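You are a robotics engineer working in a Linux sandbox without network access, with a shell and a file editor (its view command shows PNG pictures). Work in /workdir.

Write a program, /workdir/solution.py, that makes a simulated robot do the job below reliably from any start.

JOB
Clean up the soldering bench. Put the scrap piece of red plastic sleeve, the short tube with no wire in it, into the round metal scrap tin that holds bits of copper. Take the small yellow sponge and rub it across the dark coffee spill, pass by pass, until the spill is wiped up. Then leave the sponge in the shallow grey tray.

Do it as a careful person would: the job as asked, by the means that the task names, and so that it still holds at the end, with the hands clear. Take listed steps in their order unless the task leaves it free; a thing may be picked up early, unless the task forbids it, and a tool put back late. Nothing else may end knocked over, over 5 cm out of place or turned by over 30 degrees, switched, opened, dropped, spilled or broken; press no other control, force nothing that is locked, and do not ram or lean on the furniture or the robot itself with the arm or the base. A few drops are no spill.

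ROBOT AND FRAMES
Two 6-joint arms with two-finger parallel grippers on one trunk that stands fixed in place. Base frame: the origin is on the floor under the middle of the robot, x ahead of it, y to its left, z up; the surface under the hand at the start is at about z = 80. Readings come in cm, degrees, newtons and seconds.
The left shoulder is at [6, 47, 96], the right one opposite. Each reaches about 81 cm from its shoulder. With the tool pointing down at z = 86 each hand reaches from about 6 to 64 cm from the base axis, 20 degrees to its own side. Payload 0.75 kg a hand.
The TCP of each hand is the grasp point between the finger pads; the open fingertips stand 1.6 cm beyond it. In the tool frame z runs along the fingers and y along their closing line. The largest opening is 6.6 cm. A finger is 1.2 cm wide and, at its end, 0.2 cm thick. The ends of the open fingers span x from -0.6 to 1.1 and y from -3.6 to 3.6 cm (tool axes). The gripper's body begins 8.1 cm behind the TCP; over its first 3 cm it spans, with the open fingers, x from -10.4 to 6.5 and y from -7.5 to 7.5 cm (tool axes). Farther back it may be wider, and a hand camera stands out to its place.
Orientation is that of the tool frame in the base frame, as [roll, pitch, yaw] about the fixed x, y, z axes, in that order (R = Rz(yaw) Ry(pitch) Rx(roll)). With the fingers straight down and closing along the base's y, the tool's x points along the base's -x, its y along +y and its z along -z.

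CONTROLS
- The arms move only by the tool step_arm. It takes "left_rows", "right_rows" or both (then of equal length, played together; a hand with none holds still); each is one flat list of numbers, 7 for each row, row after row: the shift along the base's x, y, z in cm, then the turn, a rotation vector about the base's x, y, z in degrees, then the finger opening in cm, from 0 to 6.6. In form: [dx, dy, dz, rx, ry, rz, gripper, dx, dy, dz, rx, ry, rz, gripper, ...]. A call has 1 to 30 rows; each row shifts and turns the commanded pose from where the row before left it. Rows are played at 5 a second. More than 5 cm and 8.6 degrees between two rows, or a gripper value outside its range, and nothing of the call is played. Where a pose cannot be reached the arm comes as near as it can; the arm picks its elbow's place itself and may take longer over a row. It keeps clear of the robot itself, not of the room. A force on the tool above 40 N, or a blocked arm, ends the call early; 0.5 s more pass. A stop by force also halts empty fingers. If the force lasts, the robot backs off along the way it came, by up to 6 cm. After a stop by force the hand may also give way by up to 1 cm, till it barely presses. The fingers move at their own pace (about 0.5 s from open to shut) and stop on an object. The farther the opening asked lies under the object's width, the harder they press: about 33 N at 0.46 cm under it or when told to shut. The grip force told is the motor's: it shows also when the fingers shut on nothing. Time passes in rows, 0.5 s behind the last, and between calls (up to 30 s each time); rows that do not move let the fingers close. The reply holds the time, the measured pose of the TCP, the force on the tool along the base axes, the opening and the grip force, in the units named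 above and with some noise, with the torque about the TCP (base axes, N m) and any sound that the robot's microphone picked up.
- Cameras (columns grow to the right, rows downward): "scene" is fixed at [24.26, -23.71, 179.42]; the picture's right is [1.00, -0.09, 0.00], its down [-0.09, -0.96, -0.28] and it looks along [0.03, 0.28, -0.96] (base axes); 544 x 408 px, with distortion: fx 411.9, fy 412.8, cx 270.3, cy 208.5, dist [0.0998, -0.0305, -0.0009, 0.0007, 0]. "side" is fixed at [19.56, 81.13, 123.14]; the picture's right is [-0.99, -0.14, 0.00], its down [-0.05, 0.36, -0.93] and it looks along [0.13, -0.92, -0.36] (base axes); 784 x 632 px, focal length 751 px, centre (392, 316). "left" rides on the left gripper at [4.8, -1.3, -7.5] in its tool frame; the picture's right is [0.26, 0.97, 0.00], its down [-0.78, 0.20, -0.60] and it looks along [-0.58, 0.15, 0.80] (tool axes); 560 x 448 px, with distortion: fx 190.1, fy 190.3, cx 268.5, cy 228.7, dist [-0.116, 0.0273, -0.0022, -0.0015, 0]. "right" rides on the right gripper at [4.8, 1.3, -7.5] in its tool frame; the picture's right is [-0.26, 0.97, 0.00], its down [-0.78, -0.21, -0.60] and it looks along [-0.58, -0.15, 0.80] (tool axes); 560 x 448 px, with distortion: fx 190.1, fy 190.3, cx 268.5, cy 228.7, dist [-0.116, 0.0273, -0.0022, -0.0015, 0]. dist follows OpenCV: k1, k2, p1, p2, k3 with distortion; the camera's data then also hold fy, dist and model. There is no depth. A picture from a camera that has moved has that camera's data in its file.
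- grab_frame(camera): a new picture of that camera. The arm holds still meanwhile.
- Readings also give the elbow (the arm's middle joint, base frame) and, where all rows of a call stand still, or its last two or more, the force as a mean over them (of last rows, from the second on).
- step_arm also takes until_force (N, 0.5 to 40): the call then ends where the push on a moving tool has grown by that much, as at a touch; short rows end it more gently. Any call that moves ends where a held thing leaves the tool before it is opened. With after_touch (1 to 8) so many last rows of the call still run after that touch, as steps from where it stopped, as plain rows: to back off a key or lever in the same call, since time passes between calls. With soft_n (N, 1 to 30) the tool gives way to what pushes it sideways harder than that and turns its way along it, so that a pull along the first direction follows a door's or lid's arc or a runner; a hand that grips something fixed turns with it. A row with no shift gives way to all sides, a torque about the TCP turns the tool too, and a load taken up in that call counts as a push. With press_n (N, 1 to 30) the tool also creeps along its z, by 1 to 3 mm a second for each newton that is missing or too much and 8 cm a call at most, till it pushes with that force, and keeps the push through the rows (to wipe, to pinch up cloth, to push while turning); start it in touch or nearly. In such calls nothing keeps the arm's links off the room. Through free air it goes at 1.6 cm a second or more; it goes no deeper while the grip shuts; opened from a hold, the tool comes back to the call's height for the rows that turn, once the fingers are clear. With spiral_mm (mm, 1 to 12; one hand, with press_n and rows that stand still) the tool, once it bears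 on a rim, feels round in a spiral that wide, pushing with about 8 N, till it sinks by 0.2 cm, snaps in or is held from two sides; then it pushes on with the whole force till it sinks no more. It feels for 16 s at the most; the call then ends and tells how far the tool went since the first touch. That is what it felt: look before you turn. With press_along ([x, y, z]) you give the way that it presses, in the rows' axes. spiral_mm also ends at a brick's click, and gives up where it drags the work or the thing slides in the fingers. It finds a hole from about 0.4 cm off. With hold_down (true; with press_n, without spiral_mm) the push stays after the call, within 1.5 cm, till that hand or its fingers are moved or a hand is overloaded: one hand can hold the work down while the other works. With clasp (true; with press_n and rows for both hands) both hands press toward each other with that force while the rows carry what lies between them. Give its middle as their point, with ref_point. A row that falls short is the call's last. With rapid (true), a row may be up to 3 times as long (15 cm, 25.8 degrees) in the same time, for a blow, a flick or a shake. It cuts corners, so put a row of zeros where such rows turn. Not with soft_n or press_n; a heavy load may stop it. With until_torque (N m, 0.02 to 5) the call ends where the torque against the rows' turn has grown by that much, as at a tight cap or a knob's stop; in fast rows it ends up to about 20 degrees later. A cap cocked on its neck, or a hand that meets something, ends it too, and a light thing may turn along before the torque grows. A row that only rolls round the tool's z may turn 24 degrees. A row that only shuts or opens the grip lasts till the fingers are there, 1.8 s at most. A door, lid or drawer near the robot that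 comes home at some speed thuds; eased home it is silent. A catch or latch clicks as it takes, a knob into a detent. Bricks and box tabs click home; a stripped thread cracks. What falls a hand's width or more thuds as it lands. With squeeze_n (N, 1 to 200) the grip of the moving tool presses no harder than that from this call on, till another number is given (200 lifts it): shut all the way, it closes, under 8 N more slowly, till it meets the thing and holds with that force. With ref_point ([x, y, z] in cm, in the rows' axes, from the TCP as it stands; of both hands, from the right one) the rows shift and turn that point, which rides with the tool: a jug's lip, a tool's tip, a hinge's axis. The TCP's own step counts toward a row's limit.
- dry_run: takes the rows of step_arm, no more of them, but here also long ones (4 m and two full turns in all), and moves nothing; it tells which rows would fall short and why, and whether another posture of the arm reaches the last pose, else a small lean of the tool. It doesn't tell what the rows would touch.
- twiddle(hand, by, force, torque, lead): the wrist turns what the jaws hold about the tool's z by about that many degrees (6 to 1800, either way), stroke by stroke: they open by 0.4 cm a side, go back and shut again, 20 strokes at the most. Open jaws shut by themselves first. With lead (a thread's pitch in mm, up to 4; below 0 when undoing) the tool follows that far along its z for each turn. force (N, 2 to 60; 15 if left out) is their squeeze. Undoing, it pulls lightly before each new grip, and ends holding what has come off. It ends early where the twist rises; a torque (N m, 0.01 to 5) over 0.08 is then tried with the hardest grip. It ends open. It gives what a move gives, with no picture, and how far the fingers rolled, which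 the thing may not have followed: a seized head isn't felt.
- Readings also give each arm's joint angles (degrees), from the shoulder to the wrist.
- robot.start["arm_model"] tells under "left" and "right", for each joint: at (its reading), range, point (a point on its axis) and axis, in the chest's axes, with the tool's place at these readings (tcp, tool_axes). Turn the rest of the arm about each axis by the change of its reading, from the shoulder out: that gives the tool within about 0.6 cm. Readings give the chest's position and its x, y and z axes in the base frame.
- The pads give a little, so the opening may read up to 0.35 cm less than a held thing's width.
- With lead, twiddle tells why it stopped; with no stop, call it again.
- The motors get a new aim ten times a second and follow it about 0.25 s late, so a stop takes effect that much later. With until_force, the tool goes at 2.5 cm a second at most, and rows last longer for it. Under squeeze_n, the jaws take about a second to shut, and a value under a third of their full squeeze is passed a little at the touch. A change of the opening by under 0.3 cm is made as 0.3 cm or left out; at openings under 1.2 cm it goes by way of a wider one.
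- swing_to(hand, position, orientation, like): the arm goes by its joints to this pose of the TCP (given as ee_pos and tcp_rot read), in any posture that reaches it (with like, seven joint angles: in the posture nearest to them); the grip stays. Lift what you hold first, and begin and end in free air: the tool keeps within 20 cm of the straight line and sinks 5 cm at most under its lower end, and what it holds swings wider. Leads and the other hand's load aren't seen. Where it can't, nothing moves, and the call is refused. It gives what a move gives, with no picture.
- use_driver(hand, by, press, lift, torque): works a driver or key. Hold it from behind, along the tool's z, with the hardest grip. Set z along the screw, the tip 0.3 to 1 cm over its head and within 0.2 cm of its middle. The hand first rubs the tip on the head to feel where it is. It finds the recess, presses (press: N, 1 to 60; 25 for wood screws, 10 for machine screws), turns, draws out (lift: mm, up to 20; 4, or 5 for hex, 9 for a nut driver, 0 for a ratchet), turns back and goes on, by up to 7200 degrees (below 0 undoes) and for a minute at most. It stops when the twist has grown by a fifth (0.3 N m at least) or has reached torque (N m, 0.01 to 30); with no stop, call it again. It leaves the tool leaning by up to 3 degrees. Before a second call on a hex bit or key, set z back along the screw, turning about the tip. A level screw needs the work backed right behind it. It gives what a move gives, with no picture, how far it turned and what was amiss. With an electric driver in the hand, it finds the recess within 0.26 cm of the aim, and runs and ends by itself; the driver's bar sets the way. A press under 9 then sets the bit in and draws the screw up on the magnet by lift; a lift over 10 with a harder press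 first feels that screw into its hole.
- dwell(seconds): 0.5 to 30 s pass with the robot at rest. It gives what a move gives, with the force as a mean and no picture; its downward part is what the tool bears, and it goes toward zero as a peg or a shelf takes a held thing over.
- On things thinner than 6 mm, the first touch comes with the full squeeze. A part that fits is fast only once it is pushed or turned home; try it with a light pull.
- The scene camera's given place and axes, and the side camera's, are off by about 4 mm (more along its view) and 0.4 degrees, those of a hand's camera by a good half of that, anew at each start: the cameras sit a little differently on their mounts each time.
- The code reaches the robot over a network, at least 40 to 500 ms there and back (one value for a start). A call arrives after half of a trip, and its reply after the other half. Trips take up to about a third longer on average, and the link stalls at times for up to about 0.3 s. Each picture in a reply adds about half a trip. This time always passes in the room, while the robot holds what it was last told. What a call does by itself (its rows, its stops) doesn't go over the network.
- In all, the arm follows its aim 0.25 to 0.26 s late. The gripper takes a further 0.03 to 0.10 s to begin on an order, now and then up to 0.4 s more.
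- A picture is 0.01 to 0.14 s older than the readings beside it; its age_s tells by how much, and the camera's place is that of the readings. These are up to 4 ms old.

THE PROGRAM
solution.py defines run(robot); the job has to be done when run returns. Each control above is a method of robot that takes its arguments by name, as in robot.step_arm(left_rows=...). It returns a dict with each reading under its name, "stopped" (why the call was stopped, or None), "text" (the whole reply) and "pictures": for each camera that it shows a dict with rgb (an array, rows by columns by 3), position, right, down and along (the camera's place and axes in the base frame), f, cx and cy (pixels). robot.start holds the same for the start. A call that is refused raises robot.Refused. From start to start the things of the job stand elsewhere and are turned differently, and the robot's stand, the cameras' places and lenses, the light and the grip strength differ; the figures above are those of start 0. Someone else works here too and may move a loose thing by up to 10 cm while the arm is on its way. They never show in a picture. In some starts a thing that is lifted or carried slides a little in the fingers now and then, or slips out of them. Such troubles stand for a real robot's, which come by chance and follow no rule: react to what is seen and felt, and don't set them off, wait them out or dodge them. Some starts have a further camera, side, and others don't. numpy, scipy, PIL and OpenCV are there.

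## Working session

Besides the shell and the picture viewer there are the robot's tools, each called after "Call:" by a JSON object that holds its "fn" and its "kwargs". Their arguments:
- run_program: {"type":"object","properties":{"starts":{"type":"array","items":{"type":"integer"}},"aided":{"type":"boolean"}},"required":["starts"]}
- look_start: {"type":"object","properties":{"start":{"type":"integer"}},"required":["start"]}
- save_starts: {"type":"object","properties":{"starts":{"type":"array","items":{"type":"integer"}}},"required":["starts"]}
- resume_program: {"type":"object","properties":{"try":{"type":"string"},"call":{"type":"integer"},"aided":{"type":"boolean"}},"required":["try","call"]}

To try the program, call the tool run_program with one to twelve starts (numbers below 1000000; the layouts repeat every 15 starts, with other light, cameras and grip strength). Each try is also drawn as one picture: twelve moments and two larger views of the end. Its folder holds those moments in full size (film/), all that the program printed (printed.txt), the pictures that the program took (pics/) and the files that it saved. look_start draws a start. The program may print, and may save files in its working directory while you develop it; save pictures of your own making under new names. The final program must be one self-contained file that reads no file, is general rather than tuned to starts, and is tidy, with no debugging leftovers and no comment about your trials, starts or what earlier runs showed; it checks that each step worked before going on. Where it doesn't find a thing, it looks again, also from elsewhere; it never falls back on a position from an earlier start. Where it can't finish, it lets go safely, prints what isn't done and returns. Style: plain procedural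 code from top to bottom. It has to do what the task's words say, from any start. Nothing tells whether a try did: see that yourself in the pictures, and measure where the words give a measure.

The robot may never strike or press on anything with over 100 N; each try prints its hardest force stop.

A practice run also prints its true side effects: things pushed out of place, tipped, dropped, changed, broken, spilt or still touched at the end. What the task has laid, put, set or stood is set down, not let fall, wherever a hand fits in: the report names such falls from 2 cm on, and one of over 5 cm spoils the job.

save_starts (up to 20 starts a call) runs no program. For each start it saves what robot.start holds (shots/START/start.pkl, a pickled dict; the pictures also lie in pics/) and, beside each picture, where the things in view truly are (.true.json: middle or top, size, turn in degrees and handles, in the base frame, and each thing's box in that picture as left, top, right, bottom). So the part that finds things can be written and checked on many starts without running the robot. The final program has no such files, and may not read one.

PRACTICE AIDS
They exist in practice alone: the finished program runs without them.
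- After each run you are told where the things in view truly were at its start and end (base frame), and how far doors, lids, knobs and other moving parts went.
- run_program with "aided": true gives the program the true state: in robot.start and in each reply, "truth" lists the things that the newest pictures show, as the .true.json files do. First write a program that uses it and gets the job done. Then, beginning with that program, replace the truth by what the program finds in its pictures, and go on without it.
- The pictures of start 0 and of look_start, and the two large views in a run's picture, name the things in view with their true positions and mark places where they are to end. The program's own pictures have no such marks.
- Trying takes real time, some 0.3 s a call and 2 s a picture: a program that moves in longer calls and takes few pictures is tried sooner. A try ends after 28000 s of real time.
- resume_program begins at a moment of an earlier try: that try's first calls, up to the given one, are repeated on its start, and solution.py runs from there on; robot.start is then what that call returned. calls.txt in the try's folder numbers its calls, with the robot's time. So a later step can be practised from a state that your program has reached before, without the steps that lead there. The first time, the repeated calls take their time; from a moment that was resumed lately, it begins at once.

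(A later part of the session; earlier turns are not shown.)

```bash
cd /workdir; cat > dev/tv.sh <<'E'
# usage: tv.sh run from to
awk -v a=$2 -v b=$3 '/^[0-9]/{n=$1} n>=a&&n<=b' /workdir/runs/$1/trace.txt | sed -e 's/scrap_sleeve>//; s/use_sponge>//; s/>steer//; s/, /,/g; s/stopped in row/STOP/' | cut -c1-${4:-190}
E
bash dev/tv.sh 009_start11 1 112 | grep -v -E "park>|feel_down r d.*xxx" | cut -c1-175 | head -120
```

```text
     truth [('sleeve',[46.7,-2.0,80.7],-94.0,0),('tin',[41.2,-23.6,82.5],167.0,0),('sponge',[57.0,24.0,80.9],None,None),('tray',[38.0,33.0,83.0],0.0,0)]
3 PIC 0 scene
     find_tin {'centre': [40.6,-23.1],'score': 0.9100000262260437,'red_area': 0.0}
     truth [('sleeve',[46.7,-2.0,80.7],-94.0,0),('tin',[41.2,-23.6,82.5],167.0,0),('sponge',[57.0,24.0,80.9],None,None),('tray',[38.0,33.0,83.0],0.0,0)]
4 PIC 1 scene
     find_sleeve {'centre': [45.94,-1.72],'angle': 86.14,'length': 5.88,'width': 1.53,'free': 0.96}
5 t12 take_sleeve>straddle>travel r d [20.67,49.58,-12.41] tip [45.48,-2.11,93.61] [-175.4,21.7,-92.8] F [-17.1,-17.5,-4.4] o 3.39 g 0.1  
     truth [('sleeve',[46.7,-2.0,80.7],-94.0,0),('tin',[41.2,-23.6,82.5],167.0,0),('sponge',[57.0,24.0,80.9],None,None),('tray',[38.0,33.0,83.0],0.0,0)]
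6 PIC 2 right
     find_sleeve {'centre': [46.31,-2.12],'angle': 86.76,'length': 6.34,'width': 1.45,'free': 1.0}
7 t13 take_sleeve>straddle>lower r d [0.63,0.05,-3.93] tip [46.03,-2.07,90.1] [-176.8,19.4,-92.1] F [-9.7,-7.4,2.1] o 3.39 g 0.1  
8 t14 take_sleeve>straddle>lower r d [0.22,0.01,-1.84] tip [46.27,-2.22,88.13] [-177.6,18.0,-92.6] F [-19.3,-16.6,-2.2] o 3.39 g 0.1  
9 t15 take_sleeve>straddle>lower r d [0.04,0.08,-1.12] tip [46.36,-2.2,87.09] [-178.2,17.4,-92.7] F [-17.5,-16.7,-0.4] o 3.39 g 0.0  
     truth [('sleeve',[46.7,-2.0,80.7],-94.0,0),('tin',[41.2,-23.6,82.5],167.0,0),('sponge',[57.0,24.0,80.9],None,None),('tray',[38.0,33.0,83.0],0.0,0)]
10 PIC 3 right
     find_sleeve {'centre': [46.63,-2.15],'angle': 86.49,'length': 6.47,'width': 1.44,'free': 1.0}
11 t17 take_sleeve>straddle>lower r d [0.21,0.05,-2.15] tip [46.39,-2.06,84.85] [-179.0,17.0,-93.0] F [-15.6,-15.4,0.6] o 3.39 g 0.0  
12 t18 take_sleeve>straddle>lower r d [0.17,-0.06,-0.81] tip [46.58,-2.12,84.12] [-179.2,16.7,-93.3] F [-20.2,-17.4,0.6] o 3.39 g 0.0  
13 t18 take_sleeve>straddle>lower r d [0.04,-0.02,-0.62] tip [46.8,-2.05,83.82] [-178.9,17.1,-93.1] F [-0.6,-1.5,4.7] o 3.39 g 0.1  
14 t19 take_sleeve>straddle>lower r d [-0.11,-0.07,-0.32] tip [46.83,-2.09,83.58] [-179.0,17.1,-93.5] F [4.2,3.0,5.2] o 3.39 g 0.0  
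     truth [('sleeve',[46.7,-2.0,80.7],-94.0,0),('tin',[41.2,-23.6,82.5],167.0,0),('sponge',[57.0,24.0,80.9],None,None),('tray',[38.0,33.0,83.0],0.0,0)]
15 PIC 4 right
     find_sleeve {'centre': [46.81,-2.11],'angle': 86.17,'length': 6.73,'width': 1.42,'free': 1.0}
16 t20 take_sleeve>straddle>lower r d [-0.0,-0.01,-1.31] tip [46.66,-2.27,81.78] [-179.8,16.2,-93.8] F [-14.0,-13.6,2.8] o 3.39 g 0.1  
17 t21 take_sleeve>straddle>lower r d [0.11,0.12,-0.38] tip [46.68,-2.26,81.39] [-179.9,16.0,-93.9] F [-18.2,-17.0,1.6] o 3.39 g 0.0  
18 t22 take_sleeve>feel_down r d [0.0,0.0,-0.2] tip [46.75,-2.19,81.4] [-179.7,16.1,-93.8] F [-11.2,-10.8,3.4] o 3.39 g 0.1  
19 t23 take_sleeve>feel_down r d [0.0,0.0,-0.2] tip [46.73,-2.2,81.09] [-179.8,16.1,-93.8] F [-12.2,-12.4,4.0] o 3.39 g 0.0  
20 t23 take_sleeve>feel_down r d [0.0,0.0,-0.2] tip [46.8,-2.16,80.9] [-179.7,16.1,-93.8] F [-11.2,-11.1,3.8] o 3.39 g 0.1  
21 t24 take_sleeve>feel_down r d [0.0,0.0,-0.2] tip [46.73,-2.11,80.86] [-179.9,16.2,-93.8] F [-7.1,-6.8,3.9] o 3.39 g 0.2  
22 t25 take_sleeve>feel_down r d [0.0,0.0,-0.2] tip [46.78,-2.08,80.78] [-179.8,16.3,-93.8] F [-4.7,-4.3,5.1] o 3.39 g 0.2  
23 t26 take_sleeve>feel_down r d [0.0,0.0,0.8] tip [46.71,-2.16,80.74] [180.0,16.1,-93.8] F [-6.3,-5.1,-1.1] o 3.39 g 0.1  
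     feel_down 80.78432088877936
24 t29 take_sleeve>grip r d [0.0,0.0,0.0] tip [46.66,-2.21,80.63] [-180.0,16.0,-93.5] F [-6.2,-6.0,-0.1] o 1.3 g 10.2  
25 t31 take_sleeve>rise r d [-0.04,-0.04,7.75] tip [46.51,-2.33,86.13] [179.8,16.0,-93.6] F [4.5,4.7,-7.2] o 1.3 g 10.1  
26 t32 take_sleeve>rise r d [0.06,0.04,2.25] tip [46.74,-2.17,88.44] [-178.9,17.6,-93.2] F [3.5,3.5,-7.6] o 1.3 g 9.8  
27 t32 set_in_tin>carry>travel>rise r d [-0.02,-0.03,1.45] tip [46.86,-1.97,90.21] [-177.8,19.1,-92.9] F [22.5,22.7,1.3] o 1.3 g 10.1  
28 t35 set_in_tin>carry>travel r d [-6.53,-20.86,-0.68] tip [40.73,-22.92,91.48] [-177.5,16.2,-144.4] F [12.9,10.0,-1.6] o 1.3 g 10.2  
29 t36 set_in_tin>carry>travel r d [-0.09,-0.23,-1.98] tip [40.52,-23.19,90.33] [-179.6,17.1,-145.7] F [6.8,6.3,2.8] o 1.3 g 10.1  
     truth [('sleeve',[40.0,-22.9,90.7],-145.0,3),('tin',[41.2,-23.6,82.5],167.0,0),('sponge',[57.0,24.0,80.9],None,None),('tray',[38.0,33.0,83.0],0.0,0)]
30 PIC 5 right
     held_offset -0.5482267121836295
     find_tin {'centre': [41.0,-24.1],'score': 0.7799999713897705,'red_area': 13.21}
31 t37 set_in_tin>lower r d [0.67,-0.41,-2.29] tip [41.22,-23.68,88.63] [179.9,17.2,-145.7] F [-0.9,0.3,5.6] o 1.3 g 9.7  
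32 t38 set_in_tin>lower r d [0.18,-0.06,-1.27] tip [41.25,-23.79,87.23] [-180.0,15.9,-145.1] F [-6.7,-2.4,2.5] o 1.3 g 9.7  
33 t39 set_in_tin>lower r d [0.14,0.0,-0.73] tip [41.48,-23.74,86.54] [179.9,15.9,-145.4] F [-0.4,-0.4,6.4] o 1.3 g 9.7  
     truth [('sleeve',[41.0,-23.4,86.9],-144.0,2),('tin',[41.2,-23.6,82.5],167.0,0),('sponge',[57.0,24.0,80.9],None,None),('tray',[38.0,33.0,83.0],0.0,0)]
34 PIC 6 right
     held_offset -1.0537913519599664
     find_tin {'centre': [41.25,-24.19],'score': 0.5199999809265137,'red_area': 12.33}
35 t41 set_in_tin>lower r d [0.44,0.1,-2.25] tip [42.06,-23.66,84.16] [179.9,16.2,-145.4] F [0.9,2.9,6.3] o 1.3 g 9.9  
36 t42 set_in_tin>lower r d [0.05,0.06,-0.82] tip [42.17,-23.6,83.48] [179.9,16.3,-145.4] F [2.2,2.7,6.9] o 1.3 g 10.3  
37 t42 set_in_tin>lower r d [-0.03,0.01,-0.68] tip [42.13,-23.63,82.76] [179.9,16.2,-145.4] F [1.5,2.8,7.1] o 1.3 g 9.8  
38 t43 set_in_tin>feel_down r d [0.0,0.0,-0.2] tip [42.16,-23.62,82.55] [179.9,16.2,-145.4] F [1.5,2.5,6.3] o 1.3 g 10.4  
39 t44 set_in_tin>feel_down r d [0.0,0.0,-0.2] tip [42.19,-23.61,82.35] [179.9,16.3,-145.4] F [2.6,0.9,6.5] o 1.3 g 10.2  
40 t44 set_in_tin>feel_down r d [0.0,0.0,-0.2] tip [42.14,-23.63,82.13] [179.9,16.2,-145.4] F [2.0,1.5,6.6] o 1.3 g 10.7  
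41 t45 set_in_tin>feel_down r d [0.0,0.0,-0.2] tip [42.16,-23.63,81.97] [179.9,16.2,-145.4] F [1.6,1.4,6.5] o 1.3 g 9.5  
42 t46 set_in_tin>feel_down r d [0.0,0.0,-0.2] tip [42.2,-23.61,81.8] [179.9,16.3,-145.4] F [1.9,1.6,7.2] o 1.3 g 9.9  
43 t47 set_in_tin>feel_down r d [0.0,0.0,-0.2] tip [42.25,-23.58,81.78] [179.9,16.6,-145.4] F [2.9,0.4,10.9] o 1.3 g 9.6  
44 t48 set_in_tin>feel_down r d [0.0,0.0,-0.2] tip [42.28,-23.56,81.76] [179.9,16.8,-145.4] F [2.7,0.8,11.7] o 1.3 g 10.4  
45 t48 set_in_tin>feel_down r d [0.0,0.0,0.8] tip [42.18,-23.62,81.72] [179.9,16.4,-145.4] F [0.7,0.0,0.2] o 1.3 g 10.0  
     feel_down 81.75829113687767
     set_in_tin True
46 t50 let_go>grip r d [0.0,0.0,0.0] tip [41.91,-23.73,81.65] [179.9,15.5,-145.4] F [-3.9,-4.5,-0.4] o 2.29 g 0.1  
47 t52 let_go>rise r d [0.0,0.0,12.75] tip [41.89,-23.73,92.91] [179.8,13.7,-145.3] F [1.2,0.0,-9.6] o 2.29 g 0.2  
48 t53 let_go>rise r d [-0.01,-0.02,1.48] tip [41.93,-23.79,94.42] [180.0,14.9,-145.7] F [0.6,0.5,-9.7] o 2.29 g 0.2  
     truth [('sleeve',[41.6,-23.2,82.1],-144.0,0),('tin',[41.3,-23.5,82.5],166.0,0),('sponge',[57.0,24.0,80.9],None,None),('tray',[38.0,33.0,83.0],0.0,0)]
51 PIC 7 scene
     find_tin {'centre': [40.7,-23.0],'score': 0.9399999976158142,'red_area': 8.28}
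     scrap_sleeve True
     truth [('sleeve',[41.6,-23.2,82.1],-144.0,0),('tin',[41.3,-23.5,82.5],166.0,0),('sponge',[57.0,24.0,80.9],None,None),('tray',[38.0,33.0,83.0],0.0,0)]
52 PIC 8 scene
     find_spill {'centre': [38.24,9.1],'angle': 86.31,'length': 6.92,'width': 5.49,'free': 1.0}
     truth [('sleeve',[41.6,-23.2,82.1],-144.0,0),('tin',[41.3,-23.5,82.5],166.0,0),('sponge',[57.0,24.0,80.9],None,None),('tray',[38.0,33.0,83.0],0.0,0)]
53 PIC 9 scene
     find_sponge {'centre': [56.04,23.92],'angle': 102.2,'length': 6.52,'width': 4.78,'free': 1.0}
     find_tray {'centre': [37.2,32.6],'angle': 0,'score': 0.7699999809265137}
     find_tin {'centre': [40.7,-23.0],'score': 0.949999988079071,'red_area': 8.42}
54 t63 take_sponge>straddle>travel l d [31.11,-27.67,-12.49] tip [55.81,24.4,93.26] [-179.3,15.3,102.6] F [-20.9,7.3,-4.2] o 6.61 g 0.0  
     truth [('sleeve',[41.6,-23.2,82.1],-144.0,0),('tin',[41.3,-23.5,82.5],166.0,0),('sponge',[57.0,24.0,80.9],None,None),('tray',[38.0,33.0,83.0],0.0,0)]
55 PIC 10 left
     find_sponge {'centre': [57.37,23.39],'angle': 100.3,'length': 6.34,'width': 4.75,'free': 1.0}
56 t64 take_sponge>straddle>lower l d [1.09,-0.72,-3.75] tip [56.79,23.62,89.62] [-179.2,14.9,101.0] F [-21.6,8.2,-2.0] o 6.61 g 0.0  
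57 t65 take_sponge>straddle>lower l d [0.4,-0.16,-1.57] tip [57.45,23.41,88.42] [179.6,15.3,100.2] F [1.3,1.0,5.6] o 6.61 g 0.0  
58 t66 take_sponge>straddle>lower l d [-0.04,-0.02,-0.85] tip [57.5,23.34,87.54] [179.5,15.2,100.1] F [4.0,-1.1,6.1] o 6.61 g 0.0  
59 t67 take_sponge>straddle>lower l d [-0.08,0.03,-0.53] tip [57.36,23.37,86.92] [179.9,14.9,100.2] F [-2.9,1.2,3.0] o 6.61 g 0.1  
     truth [('sleeve',[41.6,-23.2,82.1],-144.0,0),('tin',[41.3,-23.5,82.5],166.0,0),('sponge',[57.0,24.0,80.9],None,None),('tray',[38.0,33.0,83.0],0.0,0)]
60 PIC 11 left
     find_sponge {'centre': [57.29,23.59],'angle': 99.46,'length': 6.4,'width': 4.73,'free': 1.0}
61 t68 take_sponge>straddle>lower l d [-0.04,0.16,-2.05] tip [57.31,23.34,85.15] [-179.8,14.9,99.7] F [4.1,-1.7,5.5] o 6.61 g 0.0  
62 t69 take_sponge>straddle>lower l d [-0.02,0.18,-0.99] tip [57.18,23.63,83.81] [180.0,14.9,99.5] F [6.8,-2.7,5.0] o 6.61 g 0.0  
63 t70 take_sponge>straddle>lower l d [0.08,-0.03,-0.31] tip [57.22,23.63,83.66] [179.8,15.0,99.5] F [5.5,-2.9,5.1] o 6.61 g 0.0  
64 t71 take_sponge>straddle>lower l d [0.05,-0.03,-0.16] tip [57.13,23.65,83.22] [-179.7,14.8,99.6] F [-21.9,8.5,0.5] o 6.61 g 0.0  
     truth [('sleeve',[41.6,-23.2,82.1],-144.0,0),('tin',[41.3,-23.5,82.5],166.0,0),('sponge',[57.0,24.0,80.9],None,None),('tray',[38.0,33.0,83.0],0.0,0)]
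65 PIC 12 left
     find_sponge {'centre': [57.34,23.5],'angle': 100.95,'length': 6.56,'width': 4.81,'free': 0.98}
66 t72 take_sponge>straddle>lower l d [0.14,-0.1,-1.1] tip [57.4,23.5,82.35] [-179.9,15.1,100.1] F [-5.4,2.5,4.8] o 6.61 g 0.1  
67 t73 take_sponge>straddle>lower l d [-0.05,-0.0,-0.94] tip [57.53,23.53,81.64] [179.8,15.2,100.8] F [4.8,-1.9,5.6] o 6.61 g 0.0  
68 t73 take_sponge>straddle>lower l d [-0.13,-0.03,-0.23] tip [57.4,23.58,81.33] [179.9,15.1,100.9] F [6.0,0.3,4.5] o 6.61 g 0.0  
69 t74 take_sponge>feel_down l d [0.0,0.0,-0.2] tip [57.3,23.52,81.17] [179.9,15.0,100.9] F [2.4,0.2,5.7] o 6.61 g 0.1  
70 t75 take_sponge>feel_down l d [0.0,0.0,-0.2] tip [57.31,23.54,80.98] [179.8,15.0,101.0] F [4.5,-1.3,4.5] o 6.61 g 0.1  
71 t76 take_sponge>feel_down l d [0.0,0.0,-0.2] tip [57.32,23.53,80.82] [179.8,15.0,101.0] F [4.1,-0.7,6.0] o 6.61 g 0.1  
72 t76 take_sponge>feel_down l d [0.0,0.0,-0.2] tip [57.31,23.55,80.51] [179.9,14.9,101.1] F [1.0,-0.8,5.6] o 6.61 g 0.0  
73 t77 take_sponge>feel_down l d [0.0,0.0,-0.2] tip [57.36,23.53,80.41] [179.8,15.0,101.1] F [3.7,-1.8,6.5] o 6.61 g 0.1  
74 t78 take_sponge>feel_down l d [0.0,0.0,-0.2] tip [57.38,23.54,80.4] [179.7,15.0,101.1] F [2.9,-0.1,10.5] o 6.58 g 0.0  
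75 t79 take_sponge>feel_down l d [0.0,0.0,0.8] tip [57.37,23.55,80.4] [179.7,15.0,101.1] F [0.1,0.7,4.1] o 6.58 g 0.1  
     feel_down 80.40453986301306
76 t80 take_sponge>rise l d [-0.0,0.0,2.4] tip [56.57,23.8,80.6] [-178.0,13.8,101.5] F [-2.9,1.2,-7.2] o 6.61 g 0.1  
77 t81 take_sponge>rise l d [0.51,-0.16,2.2] tip [57.3,23.52,82.66] [-179.0,14.4,101.2] F [6.7,-1.9,-6.8] o 6.61 g 0.0  
78 t82 take_sponge>lower l d [0.01,-0.01,-1.0] tip [57.76,23.36,82.61] [179.6,15.3,101.0] F [21.1,-6.9,-1.0] o 6.61 g 0.1  
79 t83 take_sponge>lower l d [-0.28,0.09,-0.96] tip [57.35,23.52,81.49] [179.6,15.2,101.1] F [20.1,-7.2,-4.6] o 6.61 g 0.0  
80 t84 take_sponge>lower l d [0.0,-0.02,-0.48] tip [57.35,23.54,81.48] [179.5,15.1,101.0] F [12.8,-3.8,-1.8] o 6.61 g 0.1  
81 t84 take_sponge>lower l d [0.0,-0.03,-0.47] tip [57.22,23.48,81.27] [179.6,15.2,100.7] F [-1.3,-0.4,-1.8] o 6.61 g 0.0  
82 t85 take_sponge>lower l d [0.09,0.01,-0.26] tip [57.22,23.38,81.46] [179.7,15.2,100.7] F [-17.3,5.2,-1.0] o 6.61 g 0.1  
83 t86 take_sponge>lower l d [0.09,0.08,-0.45] tip [57.24,23.34,81.49] [179.7,15.3,100.6] F [-14.2,4.3,3.1] o 6.61 g 0.0  
84 t87 take_sponge>lower l d [0.08,0.11,-0.48] tip [57.47,23.37,81.19] [179.7,15.3,100.8] F [-21.1,6.2,2.2] o 6.61 g 0.1  
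85 t88 take_sponge>lower l d [-0.08,0.09,-0.18] tip [57.49,23.47,81.05] [179.8,15.1,101.0] F [-16.7,4.7,1.8] o 6.61 g 0.1  
86 t89 take_sponge>grip l d [0.0,0.0,0.0] tip [57.52,23.46,81.04] [179.7,15.2,100.9] F [-6.3,1.7,4.7] o 2.52 g 3.2  
87 t91 take_sponge>rise l d [0.0,0.0,7.36] tip [57.24,23.55,85.74] [-178.2,14.1,101.2] F [-0.9,0.4,-9.0] o 2.49 g 2.2  
88 t92 take_sponge>rise l d [0.15,-0.05,2.65] tip [57.57,23.5,88.44] [-179.4,14.7,101.4] F [-1.0,0.5,-8.0] o 2.49 g 2.3  
     truth [('sleeve',[41.6,-23.2,82.1],-144.0,0),('tin',[41.3,-23.5,82.5],166.0,0),('sponge',[57.4,24.1,87.9],None,None),('tray',[38.0,33.0,83.0],0.0,0)]
```

```bash
cd /workdir; cat dev/p1_head.py; cat dev/p3_move.py
```

```text
"""Clean the soldering bench: sleeve into the scrap tin, wipe the spill, sponge into the tray.

Lengths are in cm and angles in degrees, in the base frame. A hand's place is the
point between its fingertips.
"""
import cv2
import numpy as np
from scipy.spatial.transform import Rotation

BENCH_Z = 80.0
BENCH_AREA = ((16.0, 70.0), (-56.0, 56.0))
SLEEVE_LENGTH, SLEEVE_WIDTH = 6.0, 1.4
SPONGE_LENGTH, SPONGE_WIDTH, SPONGE_HEIGHT = 5.7, 4.3, 1.8
TIN_RADIUS, TIN_RIM_Z = 4.5, 85.0
TRAY_LENGTH, TRAY_WIDTH, TRAY_RIM_Z = 19.0, 13.0, 84.0

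SHOULDERS = {"left": np.array([6.0, 47.0, 96.0]), "right": np.array([6.0, -47.0, 96.0])}
PARKING = {"left": (25.0, 52.0, 106.0), "right": (25.0, -52.0, 106.0)}
TCP_TO_TIPS, WRIST_TO_TIPS, WRIST_REACH = 1.6, 21.6, 56.5
FULL_OPENING = 6.6
TRAVEL_Z, CARRY_Z = 94.0, 88.0
TRIES = 6


# ---------------------------------------------------------------- moving

def tips(bot, hand):
    """The measured place and attitude of a hand."""
    attitude = Rotation.from_euler("xyz", bot["readings"][hand + "_tcp_rot"], degrees=True)
    return bot["readings"][hand + "_ee_pos"] + attitude.apply([0, 0, TCP_TO_TIPS]), attitude


def height(bot, hand):
    return tips(bot, hand)[0][2]


def pointing(yaw, pitch=0.0):
    """Fingers down and closing across the direction yaw, with the tips leaning that way by pitch."""
    return Rotation.from_euler("xyz", [180, pitch, 180 + yaw], degrees=True)


def bearing(hand, place):
    return np.degrees(np.arctan2(place[1] - SHOULDERS[hand][1], place[0] - SHOULDERS[hand][0]))


def lean_to_reach(hand, place, attitude):
    """The least outward lean that keeps the elbow bent at a place, and the attitude with it."""
    axis = np.append(unit(bearing(hand, place) - 90), 0)
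    for lean in range(60):
        leaning = Rotation.from_rotvec(lean * axis, degrees=True) * attitude
        if np.linalg.norm(place - leaning.apply([0, 0, WRIST_TO_TIPS]) - SHOULDERS[hand]) < WRIST_REACH:
            break
    return lean, leaning


def shift(bot, hand, by, turn=(0, 0, 0), pace=1.0, rest=0, **options):
    """Shift and turn the TCP at pace cm a row, then rest for some rows. False if it was stopped."""
    count = int(np.ceil(max(np.linalg.norm(by) / pace, np.linalg.norm(turn) / 6.0)))
    motion = [np.append(by, turn) / count for _ in range(count)] + [np.zeros(6)] * rest
    for first in range(0, len(motion), 30):
        rows = [float(n) for row in motion[first:first + 30] for n in (*row, bot["opening"][hand])]
        bot["readings"] = bot["robot"].step_arm(**{hand + "_rows": rows}, **options)
        if bot["readings"]["stopped"]:
            return False
    return True


def steer(bot, hand, place, attitude, pace=1.0, gain=1.0):
    """One move from the measured pose toward a pose; gain damps all of it but the height."""
    now, facing = tips(bot, hand)
    wanted = lean_to_reach(hand, place, attitude)[1]
    by = place - now - (wanted.apply([0, 0, TCP_TO_TIPS]) - facing.apply([0, 0, TCP_TO_TIPS]))
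    turn = (wanted * facing.inv()).as_rotvec(degrees=True)
    return shift(bot, hand, by * [gain, gain, 1], turn * gain, pace)


def grip(bot, hand, opening, rest=3, **options):
    bot["opening"][hand] = opening
    shift(bot, hand, np.zeros(3), rest=rest, **options)


def rise(bot, hand, z):
    """Go straight up to at least the height z."""
    start, attitude = tips(bot, hand)
    for _ in range(5):
        if height(bot, hand) > z - 0.4:
            break
        steer(bot, hand, np.array([*start[:2], z + 0.4]), attitude, pace=1.5, gain=0.7)


def travel(bot, hand, place, attitude, pace=3.0):
    """Go up first, then across to a place. False if the hand was stopped on the way."""
    place = np.array(place, float)
    rise(bot, hand, min(place[2], TRAVEL_Z))
    while True:
        facing = tips(bot, hand)[1]
        turn = (attitude * facing.inv()).as_rotvec(degrees=True)
        if np.linalg.norm(turn) < 120:
            break
        here = tips(bot, hand)[0]
        if not steer(bot, hand, here, pointing(bearing(hand, here)), pace):
            return False
        break
    for _ in range(3):
        if np.linalg.norm(place - tips(bot, hand)[0]) < 1.2 and _:
            break
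        if not steer(bot, hand, place, attitude, pace):
            return False
    return True


def lower(bot, hand, centre, z, attitude):
    """Come down to the height z while centring on a point. False if something is in the way."""
    stalled = 0.0
    while stalled < 4.0:
        before = height(bot, hand)
        if before < z + 0.15:
            return True
        drop = before - z if before - z < 1.3 else min(0.6 * (before - z), 4.0)
        if not steer(bot, hand, np.array([*centre, before - drop]), attitude, gain=0.7):
            return False
        stalled = max(stalled + drop - (before - height(bot, hand)), 0.0)
    return False


def feel_down(bot, hand, lowest):
    """Go on down in small steps till the hand no longer follows; return its height there."""
    heights = [height(bot, hand)]
    while heights[-1] > lowest and shift(bot, hand, [0, 0, -0.2]):
        heights.append(height(bot, hand))
        if len(heights) > 3 and heights[-3] - heights[-1] < 0.12:
            shift(bot, hand, [0, 0, 0.8])
            break
    return heights[-1]


def park(bot, hand):
    if np.linalg.norm(tips(bot, hand)[0] - PARKING[hand]) > 4:
        travel(bot, hand, PARKING[hand], pointing(0))


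def nearest_hand(*places):
    return min(SHOULDERS, key=lambda h: max(np.linalg.norm(p - SHOULDERS[h][:2]) for p in places))


# ---------------------------------------------------------------- looking

def photograph(bot, camera):
    """A new picture; that of a hand also tells on which side of it the fingers hide nothing."""
    picture = dict(bot["robot"].grab_frame(camera=camera)["pictures"][camera])
    if camera in SHOULDERS:
        place, attitude = tips(bot, camera)
        edge = place + attitude.apply([0.9, 0, 0]) - picture["position"]
        picture["behind_fingers"] = np.cross(attitude.apply([0, 1, 0]), edge)
    return picture


def overviews(bot):
    """Pictures of the bench: from the scene camera with the arms aside, then from the hands."""
    for hand in SHOULDERS:
        park(bot, hand)
    yield photograph(bot, "scene")
    yield photograph(bot, "scene")
    for hand, side in (("right", -1), ("left", 1)):
        for x, y in ((36, 36), (36, 20), (36, 4), (50, 8), (50, 24), (50, 40)):
            travel(bot, hand, (x, side * y, 102), pointing(0))
            yield photograph(bot, hand)
        park(bot, hand)


def survey(bot, *finders):
    """What each finder finds on the bench, or None for it."""
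    found = [None] * len(finders)
    for picture in overviews(bot):
        found = [thing or finder(picture, BENCH_AREA) for thing, finder in zip(found, finders)]
        if all(found):
            break
    for hand in SHOULDERS:
        park(bot, hand)
    return found


def held_offset(bot, hand, picture, hold):
    """How far ahead of the fingertips the middle of the held thing is, or None if it is gone."""
    place = tips(bot, hand)[0]
    view = top_view(picture, around(place, 7), place[2] - hold["overhang"])
    ahead = (view["xy"] - place[:2]) @ unit(hold["yaw"])
    aside = (view["xy"] - place[:2]) @ unit(hold["yaw"] + 90)
    for strip in blobs(view, view[hold["colour"]] & (np.abs(aside) < 0.6), 0.5):
        reach = ahead[strip["patch"]]
        if reach.max() > -0.8 and bot["readings"][hand + "_gripper_force"] > 0.8:
            return reach.min() + hold["length"] / 2
    return None
```

```bash
cd /workdir; cat dev/p4_job.py; cat dev/wrap.py; cat dev/tv.sh dev/build.sh
```

```text
# ---------------------------------------------------------------- taking things

def grasp_attitude(hand, centre, yaw, least_pitch):
    """Lean about the closing line as far as the reach asks, and sideways only if that is not enough."""
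    place = np.array([*centre, BENCH_Z + 1])
    choices = [(pitch, *lean_to_reach(hand, place, pointing(yaw, pitch)))
               for pitch in range(least_pitch, 31)]
    return min(choices, key=lambda choice: choice[0] + 3 * choice[1])[2]


def straddle(bot, hand, finder, thing, least_pitch):
    """Bring the open fingers down on both sides of a thing, looking at it again at each height.

    Returns the thing as last seen with the hand's yaw and attitude, or None if it was lost.
    """
    for _ in range(3):
        outward = bearing(hand, thing["centre"])
        yaw = outward + wrap(thing["angle"] - outward, 180)
        attitude = grasp_attitude(hand, thing["centre"], yaw, least_pitch)
        if not travel(bot, hand, (*thing["centre"], TRAVEL_Z), attitude):
            return None
        for next_z in (BENCH_Z + 7, BENCH_Z + 3.5, BENCH_Z + 1.4):
            last, thing = thing, finder(photograph(bot, hand), around(thing["centre"], 15))
            if thing is None:
                return None
            twist = wrap(thing["angle"] - yaw, 180)
            leeway = 0.25 * (height(bot, hand) - BENCH_Z)
            if np.linalg.norm(thing["centre"] - last["centre"]) > leeway or abs(twist) > 20:
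                break
            yaw += twist
            attitude = grasp_attitude(hand, thing["centre"], yaw, least_pitch)
            if not lower(bot, hand, thing["centre"], next_z, attitude):
                return None
        else:
            return thing, yaw, attitude
    return None


def level(hold, yaw):
    """The attitude in which the held thing lies as it lay on the bench, but along yaw."""
    return Rotation.from_euler("z", yaw, degrees=True) * hold["tilt"]


def carry(bot, hand, hold, centre, z, yaw):
    hold["yaw"] = yaw
    return travel(bot, hand, (*centre, z), level(hold, yaw), pace=2.0)


def let_go(bot, hand, hold):
    grip(bot, hand, hold["release"], squeeze_n=200)
    rise(bot, hand, TRAVEL_Z)


def put_back(bot, hand, hold):
    """Set whatever is still in the hand down where it was taken from."""
    if bot["readings"][hand + "_opening"] > 0.5:
        carry(bot, hand, hold, hold["origin"], CARRY_Z, hold["origin_yaw"])
        if lower(bot, hand, hold["origin"], BENCH_Z + 1.6, level(hold, hold["yaw"])):
            feel_down(bot, hand, BENCH_Z - 0.5)
    let_go(bot, hand, hold)


def new_hold(thing, yaw, attitude, **facts):
    tilt = Rotation.from_euler("z", -yaw, degrees=True) * attitude
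    return {"origin": thing["centre"], "origin_yaw": yaw, "yaw": yaw, "tilt": tilt, **facts}


def take_sleeve(bot, hand, sleeve):
    """Pinch the sleeve off the bench. Returns the hold on it, or None."""
    bot["opening"][hand] = 3.4
    reached = straddle(bot, hand, find_sleeve, sleeve, least_pitch=0)
    if reached is None:
        return None
    hold = new_hold(*reached, colour="red", length=SLEEVE_LENGTH, overhang=0.0, release=2.3)
    feel_down(bot, hand, BENCH_Z - 1.0)
    grip(bot, hand, 0.0, rest=6, squeeze_n=12)
    if 0.8 < bot["readings"][hand + "_opening"] < 2.0:
        rise(bot, hand, CARRY_Z)
        if bot["readings"][hand + "_opening"] > 0.5:
            return hold
    let_go(bot, hand, hold)
    return None


def take_sponge(bot, hand, sponge):
    """Take the sponge so that it stays flat and stands out below the fingertips."""
    bot["opening"][hand] = FULL_OPENING
    reached = straddle(bot, hand, find_sponge, sponge, least_pitch=15)
    if reached is None:
        return None
    hold = new_hold(*reached, colour="yellow", length=SPONGE_LENGTH, overhang=0.6, release=5.8)
    bench = feel_down(bot, hand, BENCH_Z - 1.0)
    rise(bot, hand, bench + 2.0)
    lower(bot, hand, hold["origin"], bench + hold["overhang"], level(hold, hold["yaw"]))
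    grip(bot, hand, 0.6 * SPONGE_WIDTH, rest=4, squeeze_n=200)
    rise(bot, hand, CARRY_Z)
    if held_offset(bot, hand, photograph(bot, hand), hold) is not None:
        return hold
    let_go(bot, hand, hold)
    return None


# ---------------------------------------------------------------- the sleeve

def set_in_tin(bot, hand, hold, tin):
    """Carry the sleeve over the tin, centre it by sight and lower it till it rests inside."""
    aim = tin["centre"]
    for _ in range(4):
        if not carry(bot, hand, hold, aim, CARRY_Z + 1.5, bearing(hand, aim)):
            return False
        for next_z in (TIN_RIM_Z + 1.5, BENCH_Z + 2.8):
            picture = photograph(bot, hand)
            offset = held_offset(bot, hand, picture, hold)
            tin = find_tin(picture, around(aim, 16))
            if offset is None or tin is None:
                return False
            last, aim = aim, tin["centre"] - offset * unit(hold["yaw"])
            if np.linalg.norm(aim - last) > (2.5 if next_z > TIN_RIM_Z else 0.9):
                break
            if not lower(bot, hand, aim, next_z, level(hold, hold["yaw"])):
                break
        else:
            feel_down(bot, hand, BENCH_Z)
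            return True
    return False


def scrap_sleeve(bot):
    """Put the sleeve into the tin. True once it is seen to lie there."""
    for tries_left in range(TRIES, -1, -1):
        tin, = survey(bot, find_tin)
        if tin and tin["red_area"] > 2.0:
            return True
        sleeve, = survey(bot, find_sleeve)
        if not (tin and sleeve and tries_left):
            return False
        hand = nearest_hand(sleeve["centre"], tin["centre"])
        hold = take_sleeve(bot, hand, sleeve)
        if hold and set_in_tin(bot, hand, hold, tin):
            let_go(bot, hand, hold)
        elif hold:
            put_back(bot, hand, hold)


# ---------------------------------------------------------------- the spill and the sponge

def wipe_lanes(points, yaw):
    """The ends of overlapping passes along the closing line that cover the points with a margin."""
    ahead, aside = points @ unit(yaw), points @ unit(yaw + 90)
    half = max(np.ptp(ahead) / 2 - 1.5, 0.8)
    lanes = (ahead.min() + ahead.max()) / 2 + np.linspace(half, -half, 1 + int(np.ceil(half / 1.1)))
    return [[lane * unit(yaw) + end * unit(yaw + 90) for end in (aside.min() - 1.8, aside.max() + 1.8)]
            for lane in lanes]


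def wipe_yaw(hand, hold, points, neighbours):
    """The way to hold the sponge that is within reach and keeps the fingers off the neighbours."""
    def cost(yaw):
        ends = np.concatenate(wipe_lanes(points, yaw))
        lean = max(lean_to_reach(hand, np.array([*end, BENCH_Z]), level(hold, yaw))[0] for end in ends)
        axes = np.array([unit(yaw), unit(yaw + 90)]).T
        low, high = (ends @ axes).min(0) - (3.0, 4.5), (ends @ axes).max(0) + (3.0, 4.5)
        gaps = [np.linalg.norm(np.clip(centre @ axes, low, high) - centre @ axes) - radius
                for centre, radius in neighbours]
        return lean + 10 * max(2.5 - min(gaps, default=9), 0) + abs(yaw - outward) / 30

    outward = bearing(hand, points.mean(0))
    return min(outward + np.arange(-75, 76, 15), key=cost)


def rub(bot, hand, hold, lanes):
    """Press the sponge on the bench and rub it twice to and fro along each lane."""
    here = lanes[0][0]
    if not (carry(bot, hand, hold, here, BENCH_Z + 6.5, hold["yaw"])
            and lower(bot, hand, here, BENCH_Z + 1.6, level(hold, hold["yaw"]))):
        return
    bench = feel_down(bot, hand, BENCH_Z - 1.0)
    for start, end in lanes:
        for there in (start, end, start, end, start):
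            if there is here:
                continue
            sink = np.clip(bench + 0.2 - height(bot, hand), -0.4, 0.1)
            if not shift(bot, hand, [*(there - here), sink]):
                return
            here = there


def wipe_spill(bot, hand, hold, spill, neighbours):
    """Rub and look in turn. True once a look shows no spill after rubbing."""
    points = None
    for _ in range(4):
        outward = bearing(hand, spill["centre"])
        if not carry(bot, hand, hold, spill["centre"], BENCH_Z + 12, outward):
            return False
        picture = photograph(bot, hand)
        offset = held_offset(bot, hand, picture, hold)
        if offset is None:
            return False
        if points is None:
            spill = find_spill(picture, around(spill["centre"], 10)) or spill
            points = spill["points"]
        else:
            points = spill_remains(picture, spill)
            if points is None:
                points = spill["points"]
            elif len(points) < 5:
                return True
        hold["yaw"] = wipe_yaw(hand, hold, points, neighbours)
        rub(bot, hand, hold, wipe_lanes(points - offset * unit(hold["yaw"]), hold["yaw"]))
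    return False


def set_in_tray(bot, hand, hold, tray):
    """Carry the sponge over the tray, centre it by sight and lower it till it rests there."""
    for _ in range(3):
        last = tray["centre"]
        hold["yaw"] = bearing(hand, last)
        if not travel(bot, hand, (*last, TRAY_RIM_Z + 8), pointing(hold["yaw"]), pace=2.0):
            return False
        picture = photograph(bot, hand)
        offset = held_offset(bot, hand, picture, hold)
        tray = find_tray(picture, around(last, 24))
        if offset is None or tray is None:
            return False
        if np.linalg.norm(tray["centre"] - last) < 3.0:
            aim = tray["centre"] - offset * unit(hold["yaw"])
            if not lower(bot, hand, aim, TRAY_RIM_Z - 0.3, level(hold, hold["yaw"])):
                return False
            feel_down(bot, hand, BENCH_Z)
            return True
    return False


def lies_in(tray, thing):
    away = thing["centre"] - tray["centre"]
    return (abs(away @ unit(tray["angle"])) < TRAY_LENGTH / 2 - 2
            and abs(away @ unit(tray["angle"] + 90)) < TRAY_WIDTH / 2 - 2)


def use_sponge(bot):
    """Wipe the spill and leave the sponge in the tray. Returns whether each is seen to be done."""
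    spill, = survey(bot, find_spill)
    wiped = False
    for tries_left in range(TRIES, -1, -1):
        sponge, tray, tin = survey(bot, find_sponge, find_tray, find_tin)
        stowed = bool(sponge and tray and lies_in(tray, sponge))
        if stowed or not (spill and sponge and tray and tries_left):
            return wiped, stowed
        hand = nearest_hand(sponge["centre"], spill["centre"], tray["centre"])
        hold = take_sponge(bot, hand, sponge)
        if hold is None:
            continue
        neighbours = [(tray["centre"], TRAY_WIDTH / 2 + 1.5)] + ([(tin["centre"], TIN_RADIUS)] if tin else [])
        wiped = wiped or wipe_spill(bot, hand, hold, spill, neighbours)
        if wiped and set_in_tray(bot, hand, hold, tray):
            let_go(bot, hand, hold)
        else:
            put_back(bot, hand, hold)


def run(robot):
    bot = {"robot": robot, "readings": robot.start, "opening": dict.fromkeys(SHOULDERS, FULL_OPENING)}
    scrapped = scrap_sleeve(bot)
    wiped, stowed = use_sponge(bot)
    for done, step in ((scrapped, "the sleeve is not in the tin"), (wiped, "the spill is not wiped up"),
                       (stowed, "the sponge is not in the tray")):
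        if not done:
            print("Not done:", step)


# ======== development wrapper
import pickle as _pk, inspect as _in, traceback as _tb
_LOG=[]; _OUT=open('trace.txt','w')
def _say(*a): print(*a,file=_OUT,flush=True)
def _stack(): return '>'.join(f.function for f in reversed(_in.stack()[2:]) if f.function in globals() and f.function not in('run','_run','shift') and not f.function.startswith('_'))
class _Spy:
    def __init__(s,r): s.r=r; s.start=r.start; s.Refused=r.Refused; s.n=0; s.last=r.start
    def step_arm(s,**k):
        r=s.r.step_arm(**k); s.n+=1; s.last=r
        h='left' if 'left_rows' in k else 'right'
        d=np.array(k[h+'_rows']).reshape(-1,7)
        p,_=tips({'readings':r},h)
        _say(s.n,'t%.0f'%r['clock'],_stack(),h[0],'d',d[:,:3].sum(0).round(2).tolist(),'tip',p.round(2).tolist(),r[h+'_tcp_rot'],'F',r[h+'_wrist_force'],'o',r[h+'_opening'],'g',r[h+'_gripper_force'],r['stopped'] or '', ' '.join(l for l in r['text'].split('\n') if 'sound' in l or 'hear' in l or 'short' in l or 'micro' in l))
        if r['stopped']: print('STOP',s.n,_stack(),r['stopped'][:150])
        return r
    def __getattr__(s,a):
        def f(**k):
            r=getattr(s.r,a)(**k); s.n+=1
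            if 'truth' in r:
                _say('     truth',[(t['name'].split()[-1],t['centre'],t.get('yaw'),t.get('tilt')) for t in r['truth'] if t['name'].split()[-1] in('sleeve','tin','sponge','tray')])
            return r
        return f
def _watch(name):
    f=globals()[name]
    def g(*a,**k):
        r=f(*a,**k)
        if name=='photograph':
            b=a[0]; _LOG.append(dict(tag='%d %s'%(b['robot'].n,_stack().replace('scrap_sleeve>','').replace('use_sponge>','')),cam=a[1],pic=r,readings={k:v for k,v in b['readings'].items() if k not in('pictures',)}))
            _say(b['robot'].n,'PIC',len(_LOG)-1,a[1])
        elif name=='spill_remains': _say('    ',name,None if r is None else len(r))
        elif isinstance(r,dict): _say('    ',name,{k:np.round(v,2).tolist() for k,v in r.items() if k in('centre','angle','length','width','score','red_area','free')})
        else: _say('    ',name,r)
        return r
    globals()[name]=g
for _n in ('photograph','find_sleeve','find_tin','find_sponge','find_tray','find_spill','spill_remains','held_offset','feel_down','wipe_yaw','set_in_tin','set_in_tray','wipe_spill','scrap_sleeve','use_sponge'): _watch(_n)
_run=run
def run(robot):
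    try: _run(_Spy(robot))
    finally: _pk.dump(_LOG,open('log.pkl','wb'))
# usage: tv.sh run from to
awk -v a=$2 -v b=$3 '/^[0-9]/{n=$1} n>=a&&n<=b' /workdir/runs/$1/trace.txt | sed -e 's/scrap_sleeve>//; s/use_sponge>//; s/>steer//; s/, /,/g; s/stopped in row/STOP/' | cut -c1-${4:-190}
cd /workdir
cat dev/p1_head.py dev/p2_see.py dev/p3_move.py dev/p4_job.py > dev/clean.py
if [ "$1" = final ]; then cp dev/clean.py solution.py; else cat dev/clean.py dev/wrap.py $1 > solution.py; fi
python3 -m py_compile solution.py
```

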